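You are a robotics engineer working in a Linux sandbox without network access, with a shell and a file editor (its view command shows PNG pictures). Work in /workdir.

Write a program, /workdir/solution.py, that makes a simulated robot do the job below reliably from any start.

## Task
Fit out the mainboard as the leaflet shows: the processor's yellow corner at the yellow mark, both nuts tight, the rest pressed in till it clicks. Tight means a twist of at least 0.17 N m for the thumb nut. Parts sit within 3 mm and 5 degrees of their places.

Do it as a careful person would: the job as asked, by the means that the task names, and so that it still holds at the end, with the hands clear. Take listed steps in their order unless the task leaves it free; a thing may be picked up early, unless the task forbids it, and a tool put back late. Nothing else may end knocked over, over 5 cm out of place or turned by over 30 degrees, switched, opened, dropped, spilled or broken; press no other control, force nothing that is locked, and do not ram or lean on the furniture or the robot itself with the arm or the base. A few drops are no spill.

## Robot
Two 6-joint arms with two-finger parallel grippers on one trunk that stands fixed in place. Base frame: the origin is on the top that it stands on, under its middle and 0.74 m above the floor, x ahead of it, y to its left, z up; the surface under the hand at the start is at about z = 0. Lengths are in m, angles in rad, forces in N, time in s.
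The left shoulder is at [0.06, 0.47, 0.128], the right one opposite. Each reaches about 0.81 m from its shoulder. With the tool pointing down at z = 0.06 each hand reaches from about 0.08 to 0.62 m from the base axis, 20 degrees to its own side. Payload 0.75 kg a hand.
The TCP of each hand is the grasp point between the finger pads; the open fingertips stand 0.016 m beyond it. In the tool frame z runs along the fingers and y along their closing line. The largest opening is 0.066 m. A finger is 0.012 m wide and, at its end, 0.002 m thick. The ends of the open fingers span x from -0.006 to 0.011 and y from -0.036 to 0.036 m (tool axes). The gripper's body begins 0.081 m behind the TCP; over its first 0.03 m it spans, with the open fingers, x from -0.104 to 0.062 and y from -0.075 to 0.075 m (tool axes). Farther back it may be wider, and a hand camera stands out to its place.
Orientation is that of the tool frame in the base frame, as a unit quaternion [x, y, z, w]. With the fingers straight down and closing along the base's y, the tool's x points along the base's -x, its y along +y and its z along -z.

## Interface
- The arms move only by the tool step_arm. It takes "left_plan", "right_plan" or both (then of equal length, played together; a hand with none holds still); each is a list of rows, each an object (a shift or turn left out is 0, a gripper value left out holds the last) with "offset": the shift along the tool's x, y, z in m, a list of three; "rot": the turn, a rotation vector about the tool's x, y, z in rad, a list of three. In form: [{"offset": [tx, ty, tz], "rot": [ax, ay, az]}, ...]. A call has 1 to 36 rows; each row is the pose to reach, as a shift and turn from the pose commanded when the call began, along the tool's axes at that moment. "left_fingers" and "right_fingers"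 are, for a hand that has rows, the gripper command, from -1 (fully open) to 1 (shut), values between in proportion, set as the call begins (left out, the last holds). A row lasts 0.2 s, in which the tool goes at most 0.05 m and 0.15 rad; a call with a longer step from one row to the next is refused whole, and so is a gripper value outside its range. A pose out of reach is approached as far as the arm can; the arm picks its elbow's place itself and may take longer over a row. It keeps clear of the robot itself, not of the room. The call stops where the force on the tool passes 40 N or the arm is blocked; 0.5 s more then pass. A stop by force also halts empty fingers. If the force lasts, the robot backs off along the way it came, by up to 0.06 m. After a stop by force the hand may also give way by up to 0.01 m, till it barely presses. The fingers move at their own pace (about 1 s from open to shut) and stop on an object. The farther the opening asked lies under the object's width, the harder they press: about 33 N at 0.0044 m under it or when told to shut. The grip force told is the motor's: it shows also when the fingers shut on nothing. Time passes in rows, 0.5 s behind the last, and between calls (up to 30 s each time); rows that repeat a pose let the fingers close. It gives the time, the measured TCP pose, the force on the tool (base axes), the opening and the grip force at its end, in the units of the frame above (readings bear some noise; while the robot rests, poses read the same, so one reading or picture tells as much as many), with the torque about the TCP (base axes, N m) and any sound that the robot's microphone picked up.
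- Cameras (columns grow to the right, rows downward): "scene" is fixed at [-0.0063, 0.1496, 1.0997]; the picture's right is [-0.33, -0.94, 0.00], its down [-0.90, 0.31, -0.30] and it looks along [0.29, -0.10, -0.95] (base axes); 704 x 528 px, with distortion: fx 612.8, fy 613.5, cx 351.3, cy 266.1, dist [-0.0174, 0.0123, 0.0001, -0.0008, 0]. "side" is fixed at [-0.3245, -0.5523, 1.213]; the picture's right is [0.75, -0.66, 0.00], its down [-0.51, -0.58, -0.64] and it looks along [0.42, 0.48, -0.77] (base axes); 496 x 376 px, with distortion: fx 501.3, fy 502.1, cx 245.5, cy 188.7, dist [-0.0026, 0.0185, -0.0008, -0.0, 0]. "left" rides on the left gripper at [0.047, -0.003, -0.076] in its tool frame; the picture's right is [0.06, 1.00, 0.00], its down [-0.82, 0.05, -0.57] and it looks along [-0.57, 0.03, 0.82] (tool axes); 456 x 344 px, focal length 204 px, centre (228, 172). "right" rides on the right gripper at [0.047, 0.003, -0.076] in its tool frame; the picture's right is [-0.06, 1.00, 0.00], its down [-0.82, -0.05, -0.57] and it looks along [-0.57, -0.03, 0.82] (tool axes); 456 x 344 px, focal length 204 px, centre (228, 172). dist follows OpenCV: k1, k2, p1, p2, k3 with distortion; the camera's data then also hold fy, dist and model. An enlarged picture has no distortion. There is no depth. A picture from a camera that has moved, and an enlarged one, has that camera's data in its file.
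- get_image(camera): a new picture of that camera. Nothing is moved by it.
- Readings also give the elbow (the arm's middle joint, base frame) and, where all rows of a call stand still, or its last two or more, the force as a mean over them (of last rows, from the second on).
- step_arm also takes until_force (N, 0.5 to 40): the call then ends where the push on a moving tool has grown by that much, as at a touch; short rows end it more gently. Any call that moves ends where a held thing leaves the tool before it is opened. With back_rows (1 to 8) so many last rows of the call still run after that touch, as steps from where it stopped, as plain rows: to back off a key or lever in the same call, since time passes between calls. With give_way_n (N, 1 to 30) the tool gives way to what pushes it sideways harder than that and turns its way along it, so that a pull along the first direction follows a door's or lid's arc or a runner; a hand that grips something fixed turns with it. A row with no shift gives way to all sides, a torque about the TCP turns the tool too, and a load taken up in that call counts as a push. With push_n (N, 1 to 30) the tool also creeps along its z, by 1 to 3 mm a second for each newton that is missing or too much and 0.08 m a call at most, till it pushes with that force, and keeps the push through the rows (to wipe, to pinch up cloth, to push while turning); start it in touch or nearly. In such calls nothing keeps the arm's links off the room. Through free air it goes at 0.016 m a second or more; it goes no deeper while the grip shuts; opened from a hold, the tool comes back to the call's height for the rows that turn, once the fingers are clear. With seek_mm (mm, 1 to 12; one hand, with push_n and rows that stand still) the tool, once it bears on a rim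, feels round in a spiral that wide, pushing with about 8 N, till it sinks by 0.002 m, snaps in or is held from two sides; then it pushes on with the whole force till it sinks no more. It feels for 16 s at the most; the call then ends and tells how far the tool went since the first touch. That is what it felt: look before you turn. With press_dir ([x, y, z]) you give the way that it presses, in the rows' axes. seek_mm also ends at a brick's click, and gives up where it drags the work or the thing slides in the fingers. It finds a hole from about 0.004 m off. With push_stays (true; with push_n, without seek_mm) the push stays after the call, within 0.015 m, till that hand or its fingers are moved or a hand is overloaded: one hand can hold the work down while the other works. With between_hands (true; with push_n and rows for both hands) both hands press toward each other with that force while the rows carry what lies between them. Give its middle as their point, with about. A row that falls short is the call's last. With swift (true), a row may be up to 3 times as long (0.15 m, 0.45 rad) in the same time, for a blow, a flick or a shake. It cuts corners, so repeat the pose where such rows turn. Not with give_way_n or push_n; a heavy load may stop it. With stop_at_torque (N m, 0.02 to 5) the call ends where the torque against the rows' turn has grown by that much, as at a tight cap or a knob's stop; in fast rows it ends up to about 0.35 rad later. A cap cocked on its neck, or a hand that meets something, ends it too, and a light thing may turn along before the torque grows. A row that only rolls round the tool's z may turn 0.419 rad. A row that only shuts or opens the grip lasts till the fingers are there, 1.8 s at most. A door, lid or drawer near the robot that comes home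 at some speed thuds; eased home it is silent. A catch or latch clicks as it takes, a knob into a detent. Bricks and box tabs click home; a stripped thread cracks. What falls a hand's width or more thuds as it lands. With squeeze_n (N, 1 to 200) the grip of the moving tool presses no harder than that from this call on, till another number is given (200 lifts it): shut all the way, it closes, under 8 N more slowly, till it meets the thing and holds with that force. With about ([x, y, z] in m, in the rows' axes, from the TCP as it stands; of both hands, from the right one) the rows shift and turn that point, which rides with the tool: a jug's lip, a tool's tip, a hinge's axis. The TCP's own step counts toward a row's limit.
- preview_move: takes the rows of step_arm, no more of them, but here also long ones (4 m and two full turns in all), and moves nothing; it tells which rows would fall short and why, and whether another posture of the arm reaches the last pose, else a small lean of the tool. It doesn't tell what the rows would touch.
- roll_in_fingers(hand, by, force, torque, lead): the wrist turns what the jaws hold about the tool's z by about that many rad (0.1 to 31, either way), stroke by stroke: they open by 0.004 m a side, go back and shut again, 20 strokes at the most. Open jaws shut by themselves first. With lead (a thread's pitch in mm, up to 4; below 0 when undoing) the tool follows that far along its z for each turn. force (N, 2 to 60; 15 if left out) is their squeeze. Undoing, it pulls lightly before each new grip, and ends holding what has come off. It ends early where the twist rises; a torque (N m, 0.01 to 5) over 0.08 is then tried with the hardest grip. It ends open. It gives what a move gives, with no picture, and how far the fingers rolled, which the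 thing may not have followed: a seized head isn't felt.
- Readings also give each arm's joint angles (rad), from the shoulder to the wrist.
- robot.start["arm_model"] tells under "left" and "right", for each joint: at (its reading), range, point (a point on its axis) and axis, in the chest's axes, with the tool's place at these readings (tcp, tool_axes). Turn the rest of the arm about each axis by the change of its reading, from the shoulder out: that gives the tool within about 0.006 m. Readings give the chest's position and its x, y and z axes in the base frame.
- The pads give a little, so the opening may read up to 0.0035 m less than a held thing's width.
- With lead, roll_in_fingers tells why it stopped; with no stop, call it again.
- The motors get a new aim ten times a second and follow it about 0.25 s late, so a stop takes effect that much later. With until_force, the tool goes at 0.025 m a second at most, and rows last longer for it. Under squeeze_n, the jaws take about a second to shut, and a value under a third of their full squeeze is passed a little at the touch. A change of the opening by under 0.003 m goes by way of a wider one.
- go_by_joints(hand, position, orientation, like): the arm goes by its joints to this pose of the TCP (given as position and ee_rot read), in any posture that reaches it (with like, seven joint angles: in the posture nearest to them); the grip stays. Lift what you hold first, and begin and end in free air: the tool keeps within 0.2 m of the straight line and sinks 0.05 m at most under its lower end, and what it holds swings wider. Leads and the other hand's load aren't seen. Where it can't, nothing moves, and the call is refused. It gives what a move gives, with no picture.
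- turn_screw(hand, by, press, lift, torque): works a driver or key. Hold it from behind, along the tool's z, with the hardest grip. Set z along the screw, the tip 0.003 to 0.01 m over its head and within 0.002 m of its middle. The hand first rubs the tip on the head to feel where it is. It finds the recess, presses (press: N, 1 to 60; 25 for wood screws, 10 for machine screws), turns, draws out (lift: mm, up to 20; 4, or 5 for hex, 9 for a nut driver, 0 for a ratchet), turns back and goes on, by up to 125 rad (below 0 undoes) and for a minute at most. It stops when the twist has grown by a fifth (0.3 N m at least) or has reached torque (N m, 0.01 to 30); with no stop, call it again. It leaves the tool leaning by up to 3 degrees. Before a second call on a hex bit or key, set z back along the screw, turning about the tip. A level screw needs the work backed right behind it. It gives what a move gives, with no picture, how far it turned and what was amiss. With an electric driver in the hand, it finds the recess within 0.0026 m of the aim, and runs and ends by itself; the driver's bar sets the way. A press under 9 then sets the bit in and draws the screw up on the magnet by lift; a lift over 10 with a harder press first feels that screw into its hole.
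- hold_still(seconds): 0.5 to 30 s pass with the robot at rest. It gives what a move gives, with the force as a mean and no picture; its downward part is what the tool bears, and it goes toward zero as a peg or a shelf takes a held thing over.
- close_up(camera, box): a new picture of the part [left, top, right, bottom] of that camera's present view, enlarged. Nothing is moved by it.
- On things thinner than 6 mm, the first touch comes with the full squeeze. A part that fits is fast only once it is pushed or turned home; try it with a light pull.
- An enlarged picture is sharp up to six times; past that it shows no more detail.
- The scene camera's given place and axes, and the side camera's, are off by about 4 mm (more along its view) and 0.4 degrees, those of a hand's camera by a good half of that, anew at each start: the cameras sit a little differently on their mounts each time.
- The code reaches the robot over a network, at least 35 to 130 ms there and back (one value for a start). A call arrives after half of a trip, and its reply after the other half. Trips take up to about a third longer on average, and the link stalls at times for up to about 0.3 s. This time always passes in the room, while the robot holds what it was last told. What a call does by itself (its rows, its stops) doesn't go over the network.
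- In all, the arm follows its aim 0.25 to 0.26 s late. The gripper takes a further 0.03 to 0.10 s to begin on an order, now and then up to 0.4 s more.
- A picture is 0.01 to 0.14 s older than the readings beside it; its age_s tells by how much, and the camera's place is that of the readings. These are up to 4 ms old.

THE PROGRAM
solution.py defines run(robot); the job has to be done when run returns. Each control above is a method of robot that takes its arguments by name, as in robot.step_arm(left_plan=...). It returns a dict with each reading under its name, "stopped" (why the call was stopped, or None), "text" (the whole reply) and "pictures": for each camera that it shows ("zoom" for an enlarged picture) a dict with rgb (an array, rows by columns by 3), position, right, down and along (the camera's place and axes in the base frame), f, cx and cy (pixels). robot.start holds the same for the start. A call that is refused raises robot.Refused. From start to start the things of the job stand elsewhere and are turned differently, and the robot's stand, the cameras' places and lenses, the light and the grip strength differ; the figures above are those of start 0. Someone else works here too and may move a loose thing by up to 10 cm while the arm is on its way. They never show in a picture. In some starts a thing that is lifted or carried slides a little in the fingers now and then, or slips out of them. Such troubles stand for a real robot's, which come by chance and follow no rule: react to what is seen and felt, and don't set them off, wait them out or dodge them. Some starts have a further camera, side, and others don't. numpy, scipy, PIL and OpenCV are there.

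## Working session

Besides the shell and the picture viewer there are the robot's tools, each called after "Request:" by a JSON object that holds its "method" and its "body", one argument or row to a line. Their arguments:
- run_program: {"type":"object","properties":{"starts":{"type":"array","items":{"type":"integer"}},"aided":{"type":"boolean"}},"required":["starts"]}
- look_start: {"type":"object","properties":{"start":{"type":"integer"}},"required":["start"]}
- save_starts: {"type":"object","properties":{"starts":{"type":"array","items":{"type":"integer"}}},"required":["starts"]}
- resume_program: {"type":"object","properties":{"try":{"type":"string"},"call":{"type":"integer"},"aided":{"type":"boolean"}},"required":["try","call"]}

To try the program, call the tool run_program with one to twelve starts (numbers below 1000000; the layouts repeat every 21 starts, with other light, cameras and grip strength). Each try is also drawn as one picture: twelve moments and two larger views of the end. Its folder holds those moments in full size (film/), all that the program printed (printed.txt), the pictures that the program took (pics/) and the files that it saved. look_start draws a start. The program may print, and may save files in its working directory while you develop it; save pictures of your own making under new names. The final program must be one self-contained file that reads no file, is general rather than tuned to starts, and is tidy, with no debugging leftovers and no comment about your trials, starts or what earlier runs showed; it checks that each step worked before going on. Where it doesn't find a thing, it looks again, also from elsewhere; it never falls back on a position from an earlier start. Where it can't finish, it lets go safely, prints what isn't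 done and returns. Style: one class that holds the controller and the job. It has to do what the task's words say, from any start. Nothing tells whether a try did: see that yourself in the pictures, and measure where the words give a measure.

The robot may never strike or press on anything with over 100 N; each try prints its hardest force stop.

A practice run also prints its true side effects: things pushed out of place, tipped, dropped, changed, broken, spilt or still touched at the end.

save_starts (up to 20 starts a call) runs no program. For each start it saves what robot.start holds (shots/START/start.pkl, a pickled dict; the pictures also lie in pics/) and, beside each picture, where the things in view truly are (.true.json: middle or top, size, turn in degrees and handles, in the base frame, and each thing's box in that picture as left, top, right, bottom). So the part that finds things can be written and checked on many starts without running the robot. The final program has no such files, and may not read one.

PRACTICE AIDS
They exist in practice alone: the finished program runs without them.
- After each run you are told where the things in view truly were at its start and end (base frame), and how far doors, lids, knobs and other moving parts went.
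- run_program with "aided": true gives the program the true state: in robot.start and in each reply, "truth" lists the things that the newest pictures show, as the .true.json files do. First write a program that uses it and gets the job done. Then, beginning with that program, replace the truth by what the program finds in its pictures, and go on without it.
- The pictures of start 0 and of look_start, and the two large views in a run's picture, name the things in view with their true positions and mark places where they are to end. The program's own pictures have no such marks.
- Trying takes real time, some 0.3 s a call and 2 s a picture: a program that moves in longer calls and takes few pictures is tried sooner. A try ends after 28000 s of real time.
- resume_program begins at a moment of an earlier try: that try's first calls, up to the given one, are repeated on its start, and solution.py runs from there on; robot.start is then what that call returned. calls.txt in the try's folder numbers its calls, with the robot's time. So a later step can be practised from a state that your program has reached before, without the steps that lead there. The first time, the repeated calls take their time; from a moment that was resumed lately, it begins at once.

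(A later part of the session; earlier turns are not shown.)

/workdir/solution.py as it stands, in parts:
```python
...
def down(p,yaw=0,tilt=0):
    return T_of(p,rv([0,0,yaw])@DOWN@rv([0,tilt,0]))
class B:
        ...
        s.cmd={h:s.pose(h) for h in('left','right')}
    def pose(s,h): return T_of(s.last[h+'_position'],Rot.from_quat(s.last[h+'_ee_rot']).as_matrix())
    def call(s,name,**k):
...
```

View /tmp/a.png

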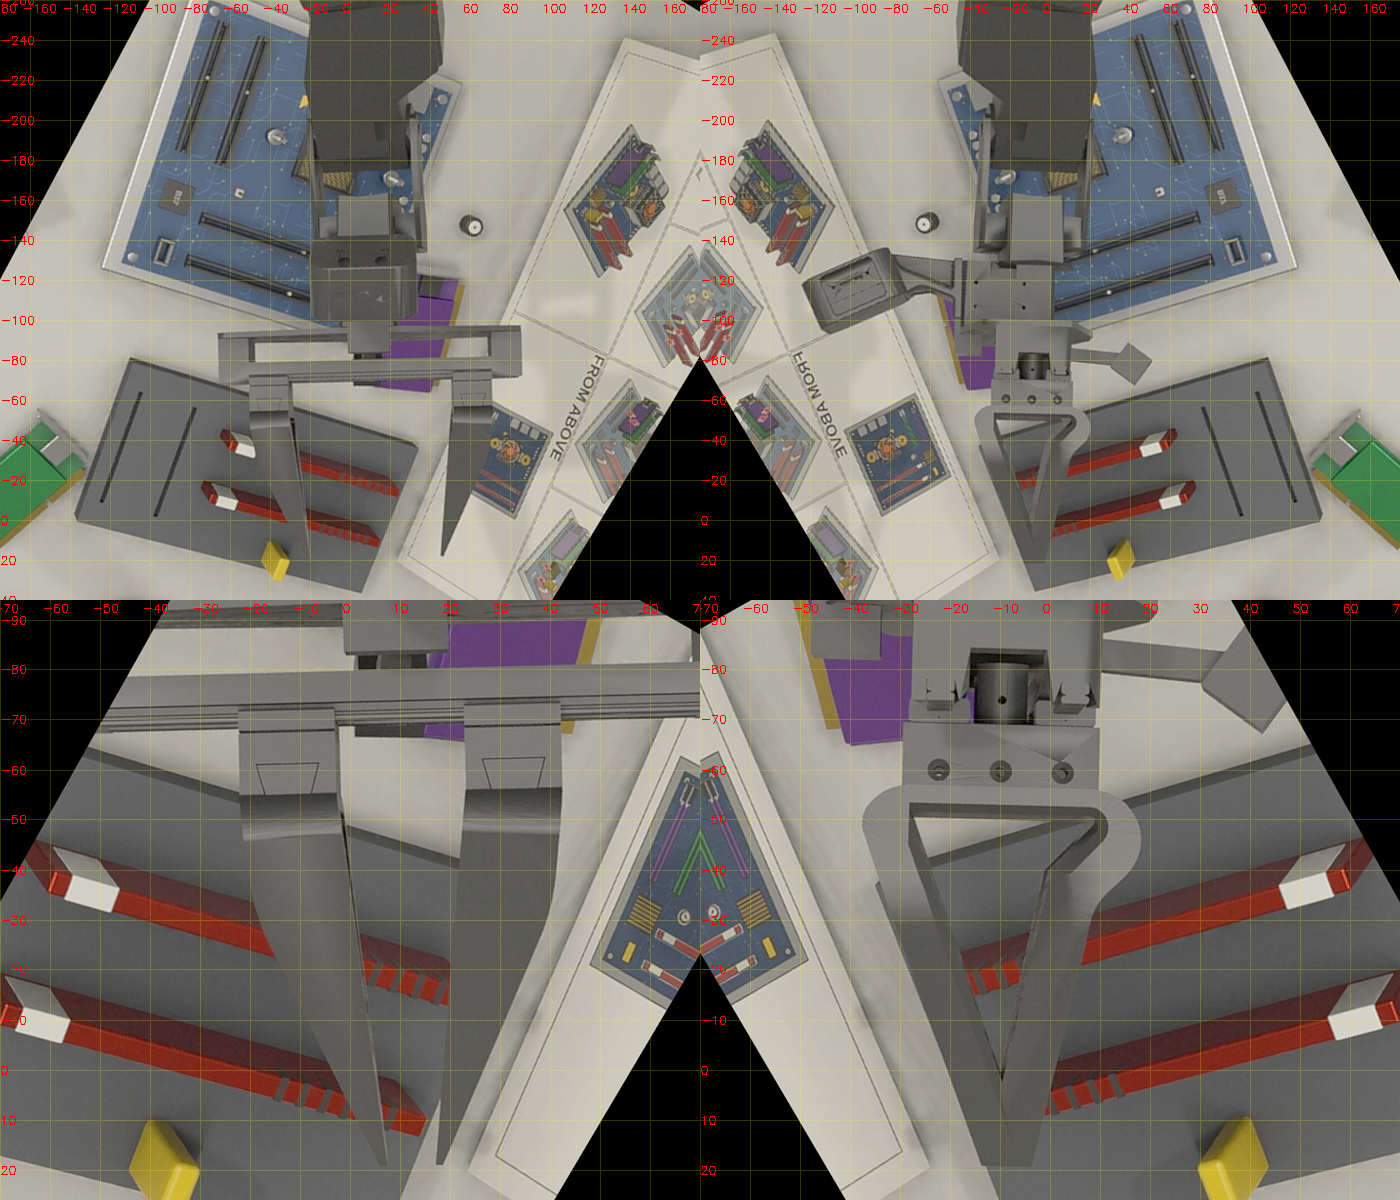

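```bash
cd /workdir
cat > src/a_geometry.py <<'E'
import cv2
import numpy as np
from scipy.spatial.transform import Rotation

MM = 1e-3
DEG = np.pi / 180
UP = np.array([0.0, 0.0, 1.0])


# ---------------------------------------------------------------- rigid poses

def turn(vector):
    return Rotation.from_rotvec(vector).as_matrix()


def pose(position=(0, 0, 0), rotation=None):
    T = np.eye(4)
    T[:3, 3] = position
    if rotation is not None:
        T[:3, :3] = rotation
    return T


def flat_pose(x, y, z=0.0, yaw=0.0):
    return pose((x, y, z), turn(UP * yaw))


def inv(T):
    return pose(-T[:3, :3].T @ T[:3, 3], T[:3, :3].T)


def apply(T, points):
    return np.asarray(points) @ T[:3, :3].T + T[:3, 3]


def shifted(T, vector):
    return pose(T[:3, 3] + vector, T[:3, :3])


def nudged(T, step):
    """The pose shifted by step[:3] and turned about its own origin by step[3:], in the outer axes."""
    return pose(T[:3, 3] + step[:3], turn(step[3:]) @ T[:3, :3])


def gap(A, B):
    """The step for which nudged(B, step) is A."""
    return np.r_[A[:3, 3] - B[:3, 3], Rotation.from_matrix(A[:3, :3] @ B[:3, :3].T).as_rotvec()]


def yaw_of(T):
    return np.arctan2(T[1, 0], T[0, 0])


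def norm(v):
    return np.linalg.norm(v, axis=-1)


# ---------------------------------------------------------------- shapes

# Colour as seen beside a table of brightness 200, and how far the log of the brightness may stray.
COLOURS = {
    "table": ((200, 200, 200), 0.3), "white": ((215, 215, 215), 0.4), "metal": ((135, 135, 135), 0.7),
    "black": ((42, 42, 42), 0.55), "foam": ((62, 63, 68), 0.45), "blue": ((48, 80, 130), 0.4),
    "gold": ((150, 115, 38), 0.55), "yellow": ((215, 170, 40), 0.5), "orange": ((170, 85, 32), 0.6),
    "red": ((120, 22, 18), 0.6), "green": ((28, 130, 52), 0.55), "moss": ((52, 105, 70), 0.55),
    "purple": ((100, 48, 145), 0.55), "copper": ((165, 110, 75), 0.5), "pins": ((120, 103, 55), 0.5),
    "hidden": ((0, 0, 0), 9.0),
}
COLOUR_ID = {name: i for i, name in enumerate(COLOURS)}
TABLE, HIDDEN = COLOUR_ID["table"], COLOUR_ID["hidden"]


def prism(outline, z0, z1, colour, smooth=False):
    outline = np.asarray(outline, float)
    return np.c_[outline, np.full(len(outline), z0)], np.c_[outline, np.full(len(outline), z1)], colour, smooth


def slab(x0, x1, y0, y1, z0, z1, colour):
    return prism([(x0, y0), (x1, y0), (x1, y1), (x0, y1)], z0, z1, colour)


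def block(x, y, width, depth, z0, z1, colour):
    return slab(x - width / 2, x + width / 2, y - depth / 2, y + depth / 2, z0, z1, colour)


def disc(x, y, radius, z0, z1, colour, sides=16):
    a = np.arange(sides) * 2 * np.pi / sides
    r = radius * (1 + 3.3 / sides ** 2)
    return prism(np.c_[x + r * np.cos(a), y + r * np.sin(a)], z0, z1, colour, True)


def taper(lower, upper):
    """A solid that runs from the bottom outline of one prism to the top outline of another."""
    return lower[0], upper[1], lower[2], lower[3]


class Shape:
    """A rigid thing made of convex solids, given in mm."""

    def __init__(self, solids):
        corners, planes, self.first, edges, colours = [], [], [], [], []
        for low, high, colour, smooth in solids:
            n, v, p = len(low), len(corners), len(planes)
            low, high = low * MM, high * MM
            corners += [*low, *high]
            sides = np.cross(np.roll(low, -1, 0) - low, high - low)
            normals = np.vstack([sides / norm(sides)[:, None], -UP, UP])
            planes += list(np.c_[normals, np.sum(normals * np.vstack([low, low[0], high[0]]), 1)])
            self.first.append(p)
            colours += [COLOUR_ID[colour]] * (n + 2)
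            for i in range(n):
                j = (i + 1) % n
                edges += [(v + i, v + j, p + i, p + n, 0), (v + n + i, v + n + j, p + i, p + n + 1, 0),
                          (v + j, v + n + j, p + i, p + j, smooth)]
        self.solids = solids
        self.corners, self.planes = np.array(corners), np.array(planes)
        self.edges, self.colours = np.array(edges, int), np.array(colours)
        self.last = self.first[1:] + [len(planes)]
        self.bounds = np.array([(np.vstack(s[:2]).min(0), np.vstack(s[:2]).max(0)) for s in solids]) * MM
        self.low, self.high = self.corners.min(0), self.corners.max(0)
        self.middle = (self.low + self.high) / 2

    def cast(self, origin, rays):
        """How far along each ray the shape is first met, and on which of its planes."""
        far, which = np.full(len(rays), np.inf), np.zeros(len(rays), int)
        towards = self.bounds.mean(1) - origin
        reach = norm(self.bounds[:, 1] - self.bounds[:, 0]) / 2
        near = (towards @ (rays / norm(rays)[:, None]).T) ** 2 > (norm(towards) ** 2 - reach ** 2)[:, None]
        room = self.planes[:, 3] - self.planes[:, :3] @ origin
        for mask, a, b in zip(near, self.first, self.last):
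            i = np.flatnonzero(mask)
            if not len(i):
                continue
            slope = rays[i] @ self.planes[a:b, :3].T + 1e-12
            t = room[a:b] / slope
            enter = np.where(slope < 0, t, -np.inf)
            start = enter.max(1)
            hit = (start < np.where(slope > 0, t, np.inf).min(1)) & (start > 0) & (start < far[i])
            far[i[hit]], which[i[hit]] = start[hit], a + enter[hit].argmax(1)
        return far, which

    def distance(self, points):
        """Distance from each point to the shape, each solid taken as its bounding box."""
        outside = np.maximum(self.bounds[:, 0] - points[:, None], points[:, None] - self.bounds[:, 1])
        return (norm(np.maximum(outside, 0)) + np.minimum(outside.max(2), 0)).min(1)


def cast(things, origin, rays):
    """Distance, colour, normal and number of what each ray meets first among (shape, pose) pairs."""
    far, colour = np.full(len(rays), np.inf), np.full(len(rays), TABLE)
    normal, number = np.zeros((len(rays), 3)), np.full(len(rays), -1)
    for k, (shape, T) in enumerate(things):
        t, which = shape.cast(apply(inv(T), origin), rays @ T[:3, :3])
        hit = t < far
        far[hit], colour[hit], number[hit] = t[hit], shape.colours[which[hit]], k
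        normal[hit] = shape.planes[which[hit], :3] @ T[:3, :3].T
    return far, colour, normal, number
E
cat > src/c_vision.py <<'E'


# ---------------------------------------------------------------- pictures

def tone(rgb):
    """Chroma and log brightness of white-balanced colours."""
    lifted = rgb + 7.0
    total = lifted.sum(-1)
    return lifted / total[..., None] - 1 / 3, np.log(total / 3)


CHROMA, BRIGHTNESS = tone(np.array([c for c, _ in COLOURS.values()], float))
STRAY = np.array([s for _, s in COLOURS.values()])


def chroma_misfit(chroma, colour):
    """Squared, scaled distance of a chroma from that of a colour, which may be paler or deeper."""
    wanted = CHROMA[colour]
    size = np.sum(wanted * wanted, -1)
    depth = np.clip(np.sum(chroma * wanted, -1) / (size + 1e-9), 0.55, 1.5)
    return np.sum((chroma - depth[..., None] * wanted) ** 2, -1) / (0.035 ** 2 + 0.03 * size)


class View:
    """A picture with its camera. The camera's z looks ahead, its x to the right and its y down."""

    def __init__(self, picture, tint=(1, 1, 1)):
        self.rgb = picture["rgb"].astype(np.float32) / np.float32(tint)
        self.size = np.array(self.rgb.shape[1::-1])
        self.f, self.centre = picture["f"], np.array([picture["cx"], picture["cy"]])
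        axes = np.array([picture["right"], picture["down"], picture["along"]]).T
        self.pose = pose(picture["position"], Rotation.from_matrix(axes).as_matrix())

    def project(self, points):
        local = apply(inv(self.pose), points)
        return self.centre + self.f * local[..., :2] / np.maximum(local[..., 2:], 1e-4)

    def rays(self, pixels):
        flat = (np.asarray(pixels) - self.centre) / self.f
        return np.concatenate([flat, np.ones_like(flat[..., :1])], -1) @ self.pose[:3, :3].T

    def on_level(self, pixels, z):
        rays = self.rays(pixels)
        return self.pose[:3, 3] + rays * (z - self.pose[2, 3]) / np.minimum(rays[..., 2:], -1e-6)

    def holds(self, pixels, margin=0):
        return np.all((pixels >= margin) & (pixels <= self.size - margin), -1)

    def sample(self, pixels):
        at = (pixels - 0.5).astype(np.float32)
        return cv2.remap(self.rgb, at[..., 0], at[..., 1], cv2.INTER_LINEAR, borderMode=cv2.BORDER_REPLICATE)


class Outline:
    """Points on the edges of a thing that a view should show, with the colours on both sides."""

    def __init__(self, view, shape, T, others=(), spacing=5.0):
        eye = view.pose[:3, 3]
        facing = shape.planes[:, :3] @ apply(inv(T), eye) > shape.planes[:, 3]
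        front = facing[shape.edges[:, 2]].astype(int) + facing[shape.edges[:, 3]]
        edges = shape.edges[(front == 1) | ((front == 2) & (shape.edges[:, 4] == 0))]
        ends = apply(T, shape.corners)[edges[:, :2]]
        depth = np.maximum(apply(inv(view.pose), ends)[..., 2].min(1), 0.03)
        length = np.minimum(norm(np.diff(view.project(ends), axis=1)[:, 0]),
                            view.f * norm(ends[:, 1] - ends[:, 0]) / depth)
        count = np.floor(length / spacing + np.arange(len(edges)) * 0.618 % 1).astype(int)
        edge = np.repeat(np.arange(len(edges)), count)
        share = (np.arange(len(edge)) - np.repeat(np.cumsum(count) - count, count) + 0.5) / count[edge]
        along = (ends[:, 1] - ends[:, 0])[edge]
        points = ends[edge, 0] + along * share[:, None]
        pixels = view.project(points)
        keep = view.holds(pixels, 4)
        edge, share, along, points, pixels = (a[keep] for a in (edge, share, along, points, pixels))
        tangent = view.project(points + along * 1e-3) - pixels
        across = tangent[:, ::-1] * (1, -1) / (norm(tangent)[:, None] + 1e-12)
        rays = np.vstack([points - eye, view.rays(pixels - 1.3 * across), view.rays(pixels + 1.3 * across)])
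        far, colour, normal, _ = (a.reshape(3, len(points), *a.shape[1:])
                                  for a in cast([(shape, T), *others], eye, rays))
        crease = colour[1] == colour[2]
        keep = ((far[0] > 1 - 0.3 * MM / norm(points - eye)) & (colour[1:] != HIDDEN).all(0)
                & ~(crease & (np.sum(normal[1] * normal[2], 1) > 0.7)))
        self.view, self.ends, self.share = view, edges[edge[keep], :2], share[keep]
        self.points, self.pixels, self.across = points[keep], pixels[keep], across[keep]
        self.sides = colour[1:, keep]
        contrast = (norm(CHROMA[self.sides[0]] - CHROMA[self.sides[1]]) / 0.1
                    + abs(BRIGHTNESS[self.sides[0]] - BRIGHTNESS[self.sides[1]]))
        self.weight = np.clip(contrast, 0.25, 1)

    def search(self, reach, most=4):
        """The best colour steps across each point: their offsets in pixels and how well they suit."""
        steps = np.arange(-reach - 3, reach + 4)
        line = self.pixels[:, None] + steps[:, None] * self.across[:, None]
        tangent = self.across[:, None, ::-1] * (1, -1)
        rgb = sum(self.view.sample(line + k * tangent) for k in (-2, -1, 0, 1, 2)) / 5
        slope = norm(rgb[:, 2:] - rgb[:, :-2])
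        before, here, after = slope[:, 1:-3], slope[:, 2:-2], slope[:, 3:-1]
        chroma, bright = tone(rgb)
        a, b = self.sides[:, :, None]
        hue = (np.exp(-0.5 * chroma_misfit(chroma[:, 1:-5], a)) + 0.1) * \
              (np.exp(-0.5 * chroma_misfit(chroma[:, 5:-1], b)) + 0.1) / 1.21
        step = bright[:, 5:-1] - bright[:, 1:-5] - BRIGHTNESS[b] + BRIGHTNESS[a]
        shade = np.exp(-0.5 * step ** 2 / (STRAY[a] ** 2 + STRAY[b] ** 2))
        faint = 8 + 0.12 * rgb[:, 3:-3].mean(2)
        merit = hue * shade * here ** 2 / (here ** 2 + faint ** 2) * ((here > before) & (here >= after))
        offset = steps[3:-3] + 0.5 * (before - after) / np.minimum(before - 2 * here + after, -1e-6)
        best = np.argsort(-merit, 1)[:, :most]
        merit = np.take_along_axis(merit, best, 1)
        return np.where(merit > 0, np.take_along_axis(offset, best, 1), 0), merit

    def slopes(self):
        """Pixels across the edge for each metre that a point moves."""
        local = apply(inv(self.view.pose), self.points)
        inner = np.c_[self.across, -np.sum(self.across * local[:, :2], 1) / local[:, 2]]
        return (self.view.f / local[:, 2:] * inner) @ self.view.pose[:3, :3].T


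class Fit:
    """The pose of a thing that best explains its edges in some views, near a guess.

    spread holds, as columns, the steps of one standard deviation that the guess may be off by.
    score is the share of the expected edges that were found; covariance tells what is left unsure.
    """

    def __init__(self, views, shape, guess, spread, others=(), tries=400):
        self.pose, self.score, self.count, self.covariance = guess, 0.0, 0, spread @ spread.T
        random = np.random.RandomState(0)
        state = np.zeros(spread.shape[1])
        for stage in range(4):
            wide = stage < 2 and tries > 0
            slopes, offsets, merits, weights = [], [], [], []
            for view in views:
                outline = Outline(view, shape, self.pose, others, 8.0 if wide else 4.0)
                if not len(outline.points):
                    continue
                slope = outline.slopes()
                slope = np.c_[slope, np.cross(outline.points - self.pose[:3, 3], slope)] @ spread
                reach = int(np.clip(2.5 * np.percentile(norm(slope), 80) / (1 + 2 * stage), 5, 45)) if wide else 4
                offset, merit = outline.search(reach, 6 if wide else 2)
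                slopes.append(slope), offsets.append(offset), merits.append(merit), weights.append(outline.weight)
            if sum(map(len, slopes)) < 8:
                self.score = 0.0
                return
            self.slope, self.offset, self.merit, self.weight = map(np.concatenate, (slopes, offsets, merits, weights))
            self.offset += (self.slope @ state)[:, None]
            self.trust = min(0.35, 60 / self.weight.sum())
            starts, blurs = state[None], (1.2, 0.8, 0.6, 0.6)
            if wide:
                blur = float(np.clip(np.percentile(norm(self.slope), 80) / (3 + 6 * stage), 1.5, 6))
                starts = state + np.vstack([0 * state, random.randn(tries, len(state)) / (1 + 2 * stage)])
                starts = starts[np.r_[0, np.argsort(-self.likelihood(starts, blur))[:14]]]
                blurs = np.geomspace(blur, 1.0, 8)
            for blur in blurs:
                starts, firmness = self.improve(starts, blur)
            best = np.argmax(self.likelihood(starts, blur))
            state = starts[best]
            self.pose = nudged(guess, spread @ state)
        self.covariance = spread @ np.linalg.inv(firmness[best]) @ spread.T
        self.count = self.weight.sum()
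        self.score = np.minimum(2 * self.pulls(state[None], 0.9)[1].max(2)[0], 1) @ self.weight / self.count
        self.surprise = norm(state)

    def pulls(self, states, blur):
        miss = self.offset - (states @ self.slope.T)[:, :, None]
        return miss, self.merit * np.exp(-0.5 * (miss / blur) ** 2)

    def likelihood(self, states, blur):
        found = np.log(0.08 + self.pulls(states, blur)[1].sum(2)) @ self.weight
        return self.trust * found - 0.5 * np.sum(states ** 2, 1)

    def improve(self, states, blur):
        miss, pull = self.pulls(states, blur)
        pull = pull / (0.08 + pull.sum(2, keepdims=True)) * (self.weight * self.trust / blur ** 2)[:, None]
        firmness = np.eye(states.shape[1]) + (self.slope.T * pull.sum(2)[:, None]) @ self.slope
        force = np.sum(pull * miss, 2) @ self.slope - states
        return states + np.linalg.solve(firmness, force[..., None])[..., 0], firmness


def spread(shift, angle, rise=None, lean=None):
    """Standard deviations (mm, degrees) of a pose: sideways, in yaw, in height and in tilt."""
    rise, lean = shift if rise is None else rise, angle if lean is None else lean
    return np.diag([shift * MM, shift * MM, rise * MM, lean * DEG, lean * DEG, angle * DEG])
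E
cat > tools/lib.py <<'E'
import glob, pickle, sys, time
for f in sorted(glob.glob('/workdir/src/[a-f]_*.py')): exec(compile(open(f).read(),f,'exec'))
np.set_printoptions(precision=2,suppress=True,linewidth=200)
def tint_of(rgb):
    p=rgb.reshape(-1,3)[::7].astype(float); s=p.sum(1); ch=p/(s[:,None]+1)
    m=(s>np.percentile(s,60))&(p.max(1)<250)&(np.abs(ch-1/3).max(1)<0.07)
    w=np.median(p[m],0); return w/w.mean()
def draw(view,items,others=(),k=2,gamma=0.7):
    im=cv2.resize((255*(np.clip(view.rgb,0,255)/255.)**gamma).astype(np.uint8),None,fx=k,fy=k,interpolation=cv2.INTER_CUBIC)
    for n,(shape,T) in enumerate(items):
        o=Outline(view,shape,T,list(others)+[x for j,x in enumerate(items) if j!=n],3.0)
        if not len(o.points): continue
        off,mer=o.search(3,2); good=(mer*(abs(off)<1.0)).max(1)>0.25
        for p,g in zip(o.pixels,good):
            cv2.circle(im,tuple(np.round((p*k-0.5)*4).astype(int)),2,(0,255,0) if g else (255,0,0),-1,cv2.LINE_8,2)
    return im
def save(ims,cols,out='/tmp/a.png',w=None,labels=None):
    w=w or ims[0].shape[1]; h=w*3//4; o=[]
    for i,im in enumerate(ims):
        s=min(w/im.shape[1],h/im.shape[0]); im=cv2.resize(im,None,fx=s,fy=s,interpolation=cv2.INTER_AREA) if abs(s-1)>.02 else im
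        c=np.zeros((h,w,3),np.uint8); c[:im.shape[0],:im.shape[1]]=im[:h,:w,::-1]
        cv2.putText(c,str(labels[i] if labels else i),(4,14),0,.5,(0,0,255),1); o.append(c)
    while len(o)%cols: o.append(o[0]*0)
    cv2.imwrite(out,np.vstack([np.hstack(o[i:i+cols]) for i in range(0,len(o),cols)]))
E
cat > tools/pm.py <<'E'
# parametric models for measuring
from lib import *
P={}
P['board']=dict(pz=8,bz=16,bt=1.6,sc=84.3,sr=3.2,sz=18,px=-82,py=32.5,pp=27.5,pw=20,pd=21,ph=34,cy=82,cx=-23,cp=7.6,cq=11.8,cr=3,ch=24,
 ux=-23,uy=22,so=44,si=39,sf=19,sh=22,sg=18,gw=35,tx=-55,ty=-10.5,tl=9,ss=43,lr=5.5,lh=28,tr=2.5,
 r1=44.5,r2=74.5,ry=18.6,rl=136,rw=8.6,rh=22,ri=3,k1=-48,k2=-76.4,kx=-36.8,kl=88,kw=8.6,kh=22,hx=37,hy=-69,hw=20,hh=18,
 bx=72.3,by=-68,bw=17,bd=9.5,bh=25,bi=2,ex=20.5,ey=-30,ew=5,eh=18.5,er=1,ep=24,rk=8,kk=-7,kz=20)
def board(p):
    g=type('g',(),p); z=g.bz; s=[block(0,0,200,200,0,g.pz,'metal'),block(0,0,180,180,z-g.bt,z,'blue')]
    s+=[disc(a*g.sc,b*g.sc,g.sr,z,g.sz,'metal') for a in(-1,1) for b in(-1,1)]
    s+=[block(g.px,g.py+k*g.pp,g.pw,g.pd,z,g.ph,'metal') for k in(-1,0,1)]
    s+=[disc(g.cx+a*(g.cq+k*g.cp),g.cy,g.cr,z,g.ch,'metal') for a in(-1,1) for k in range(4)]
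    s+=[block(g.ux,g.uy,g.so,g.so,z,g.sf,'black'),block(g.ux,g.uy,g.gw,g.gw,g.sf,g.sf+.1,'pins')]
    w=(g.so-g.si)/2; m=(g.so+g.si)/4
    for a in(-1,1):
        s+=[block(g.ux+a*m,g.uy,w,g.so,g.sf,g.sh,'black')]
        s+=[block(g.ux+b*(g.so+g.sg)/4,g.uy+a*m,(g.so-g.sg)/2,w,g.sf,g.sh,'black') for b in(-1,1)]
        s+=[disc(g.ux,g.uy+a*g.ss,g.lr,z,g.lh,'metal'),disc(g.ux,g.uy+a*g.ss,g.tr,g.lh,50,'metal')]
    s+=[prism([(g.tx,g.ty),(g.tx+g.tl,g.ty),(g.tx,g.ty+g.tl)],z,z+.1,'yellow')]
    for x in(g.r1,g.r2): s+=[block(x,g.ry,g.rw,g.rl,z,g.rh,'black')]
    for y in(g.k1,g.k2): s+=[block(g.kx,y,g.kl,g.kw,z,g.kh,'black')]
    s+=[block(g.hx,g.hy,g.hw,g.hw,z,g.hh,'black'),block(g.bx,g.by,g.bw,g.bd,z,g.bh,'metal'),block(g.bx,g.by,g.bw-2*g.bi,g.bd-2*g.bi,g.bh,g.bh+.05,'black')]
    s+=[block(g.ex,g.ey,g.ew,g.ew,z,g.eh,'white'),disc(g.ex,g.ey,g.er,g.eh,g.ep,'gold',8)]
    return Shape(s)
def fingers(opening,grow=2.0):
    h=opening/MM/2; s=[]
    prof=[(-72,-20,20,h+7,h+27),(-50,-28,28,h+6.7,h+26),(-32,-22,19,h+4.8,h+19),(16,-3,6.5,h,h+1.5)]
    for sg in(-1,1):
        r=[slab(x0-grow,x1+grow,*sorted((sg*(y0-grow),sg*(y1+grow))),z+grow*(z>0),z+grow*(z>0),'hidden') for z,x0,x1,y0,y1 in prof]
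        s+=[taper(a,b) for a,b in zip(r,r[1:])]
    return Shape(s)
def tool(r,h='left'): return pose(r[h+'_position'],Rotation.from_quat(r[h+'_ee_rot']).as_matrix())
def bundle(build,p,groups,fixed=(),its=6,reach=4,prior=2.0):
    """groups: list of [views,T,others,spread]"""
    keys=[k for k in p if k not in fixed]
    for it in range(its):
        sh=build(p); D=np.array([(build({**p,k:p[k]+.01}).corners-sh.corners)/.01 for k in keys])
        H=np.eye(len(keys))/prior**2; b=np.zeros(len(keys)); sc=[]
        for g in groups:
            views,T,others,sp=g; f=Fit(views,sh,T,sp,others,tries=0); g[1]=T=f.pose; sc.append(f.score)
            Js=[];rs=[];ws=[]
            for v in views:
                o=Outline(v,sh,T,others,3.0)
                if not len(o.points): continue
                blur=max(0.7,reach/2*0.7**it); off,mer=o.search(reach,3); sl=o.slopes()
                pull=mer*np.exp(-.5*(off/blur)**2); pull/=0.08+pull.sum(1,keepdims=True)
                dP=D[:,o.ends[:,0]]*(1-o.share)[:,None]+D[:,o.ends[:,1]]*o.share[:,None]
                Js.append(np.c_[np.einsum('knc,nc->nk',dP,sl@T[:3,:3]),np.c_[sl,np.cross(o.points-T[:3,3],sl)]@sp])
                w=pull.sum(1); rs.append((pull*off).sum(1)/(w+1e-9)); ws.append(w*o.weight*0.3)
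            if not Js: continue
            J=np.vstack(Js);r=np.concatenate(rs);w=np.concatenate(ws); A=(J.T*w)@J; c=(J.T*w)@r; n=len(keys)
            Bi=np.linalg.inv(A[n:,n:]+np.eye(sp.shape[1])); H+=A[:n,:n]-A[:n,n:]@Bi@A[n:,:n]; b+=c[:n]-A[:n,n:]@Bi@c[n:]
        d=np.linalg.solve(H,b)
        for k,x in zip(keys,d): p[k]=p[k]+x
    sd=np.sqrt(np.diag(np.linalg.inv(H)))
    print('scores',np.array(sc)); print(', '.join('%s=%.2f%s'%(k,p[k],'?' if s>.15 else '') for k,s in zip(keys,sd)))
    return p
E
cat > /tmp/a.py <<'E'
import sys; sys.path.insert(0,'tools')
from pm import *
sh=board(P['board']); G=[]; ims=[]
for st in (2,4,11,12,9):
    S=pickle.load(open(f'runs/005_start{st}/shots.pkl','rb'))
    for cam in('scene','side'):
        s=[x for x in S if x[0]==cam and 'rig' in x[1]['name']]; t=s[0][1]; tint=tint_of(s[0][3]['rgb'])
        V=[View(x[3],tint) for x in s]; T=flat_pose(*t['centre'][:2],0,t['yaw']*DEG); t0=time.time()
        f=Fit(V[:1],sh,T,spread(10,1,3,0.3),tries=1000); f2=Fit(V[1:],sh,f.pose,spread(2,.5,5,.5))
        print(st,cam,'%.2f %.2f'%(f.score,f2.score),gap(f2.pose,T)*[1e3,1e3,1e3,57,57,57],'%.1f'%(time.time()-t0))
        G.append([V[1:],f2.pose,[],spread(2,.5,5,.5)]); ims.append(draw(V[0],[(sh,f2.pose)],k=1))
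pickle.dump(G,open('/tmp/G.pkl','wb'))
save([ims[i] for i in (1,3,4,9)],2)
E
python3 /tmp/a.py
```

```text
2 scene 0.61 0.48 [17.75  4.81  5.69  0.09 -0.35  0.13] 1.6
2 side 0.43 0.36 [-2.07  1.73 -4.79 -0.29  0.21  0.29] 1.3
4 scene 0.49 0.41 [-2.56  1.36  8.9   0.45  0.75  0.6 ] 1.6
4 side 0.54 0.39 [ 5.53 -1.45 -0.59 -0.51 -0.15  0.14] 1.2
11 scene 0.55 0.42 [10.5  -4.6   7.83 -0.41 -0.42 -0.38] 2.0
11 side 0.42 0.37 [ 6.89  2.54  3.56  0.04 -0.2  -0.23] 1.3
12 scene 0.63 0.47 [-8.78  1.79  1.09  0.21  0.53  0.33] 1.8
12 side 0.37 0.31 [ 2.81 -1.9  -0.93 -0.41  0.4  -0.45] 1.3
9 scene 0.64 0.37 [  4.3  -12.48   6.94   0.37  -0.52   0.01] 1.6
9 side 0.41 0.30 [  3.72 -13.13   6.28  -0.56  -0.62   0.21] 1.2
```

View /tmp/a.png

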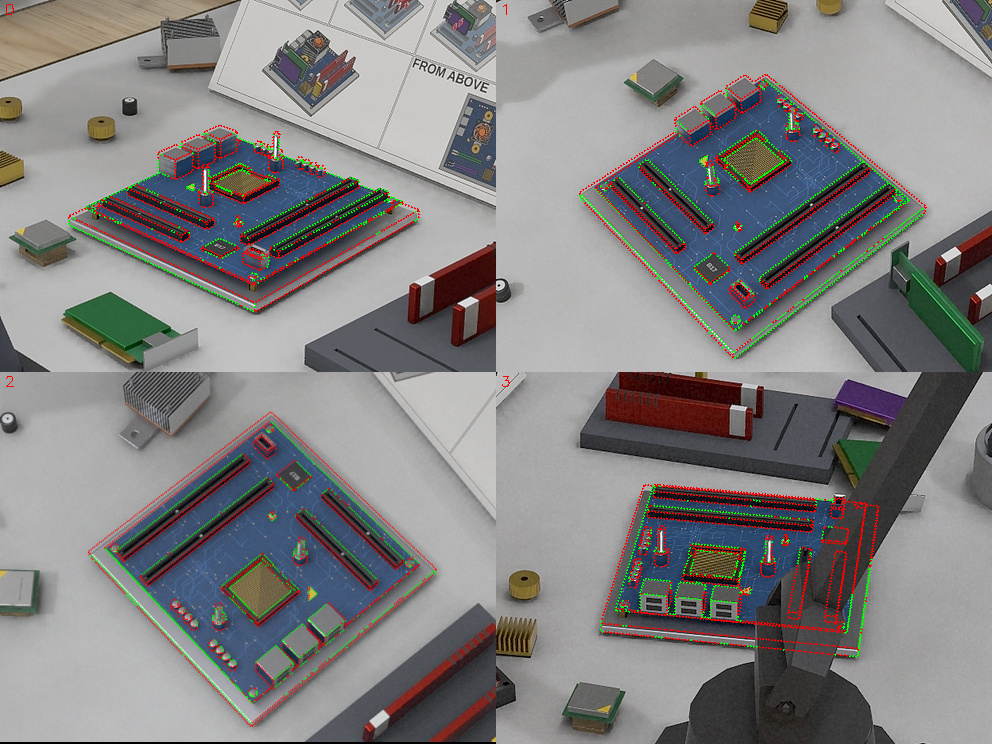

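```bash
cd /workdir; ls; ls src tools runs; wc -l src/* tools/*
```

```text
pics
runs
shots
solution.py
src
start0
tools
runs:
002_start0
003_start1
004_start1
005_start11
005_start12
005_start2
005_start4
005_start9
006_start1
006_start3
007_start12
007_start3
007_start7
008_start7
009_start7

src:
a_geometry.py
base0.py
c_vision.py
kin0.py

tools:
lay.py
lib.py
mont.py
pm.py
rect.py
sh.py
  157 src/a_geometry.py
   30 src/base0.py
  181 src/c_vision.py
   25 src/kin0.py
    6 tools/lay.py
   24 tools/lib.py
   12 tools/mont.py
   57 tools/pm.py
   24 tools/rect.py
    8 tools/sh.py
  524 total
```

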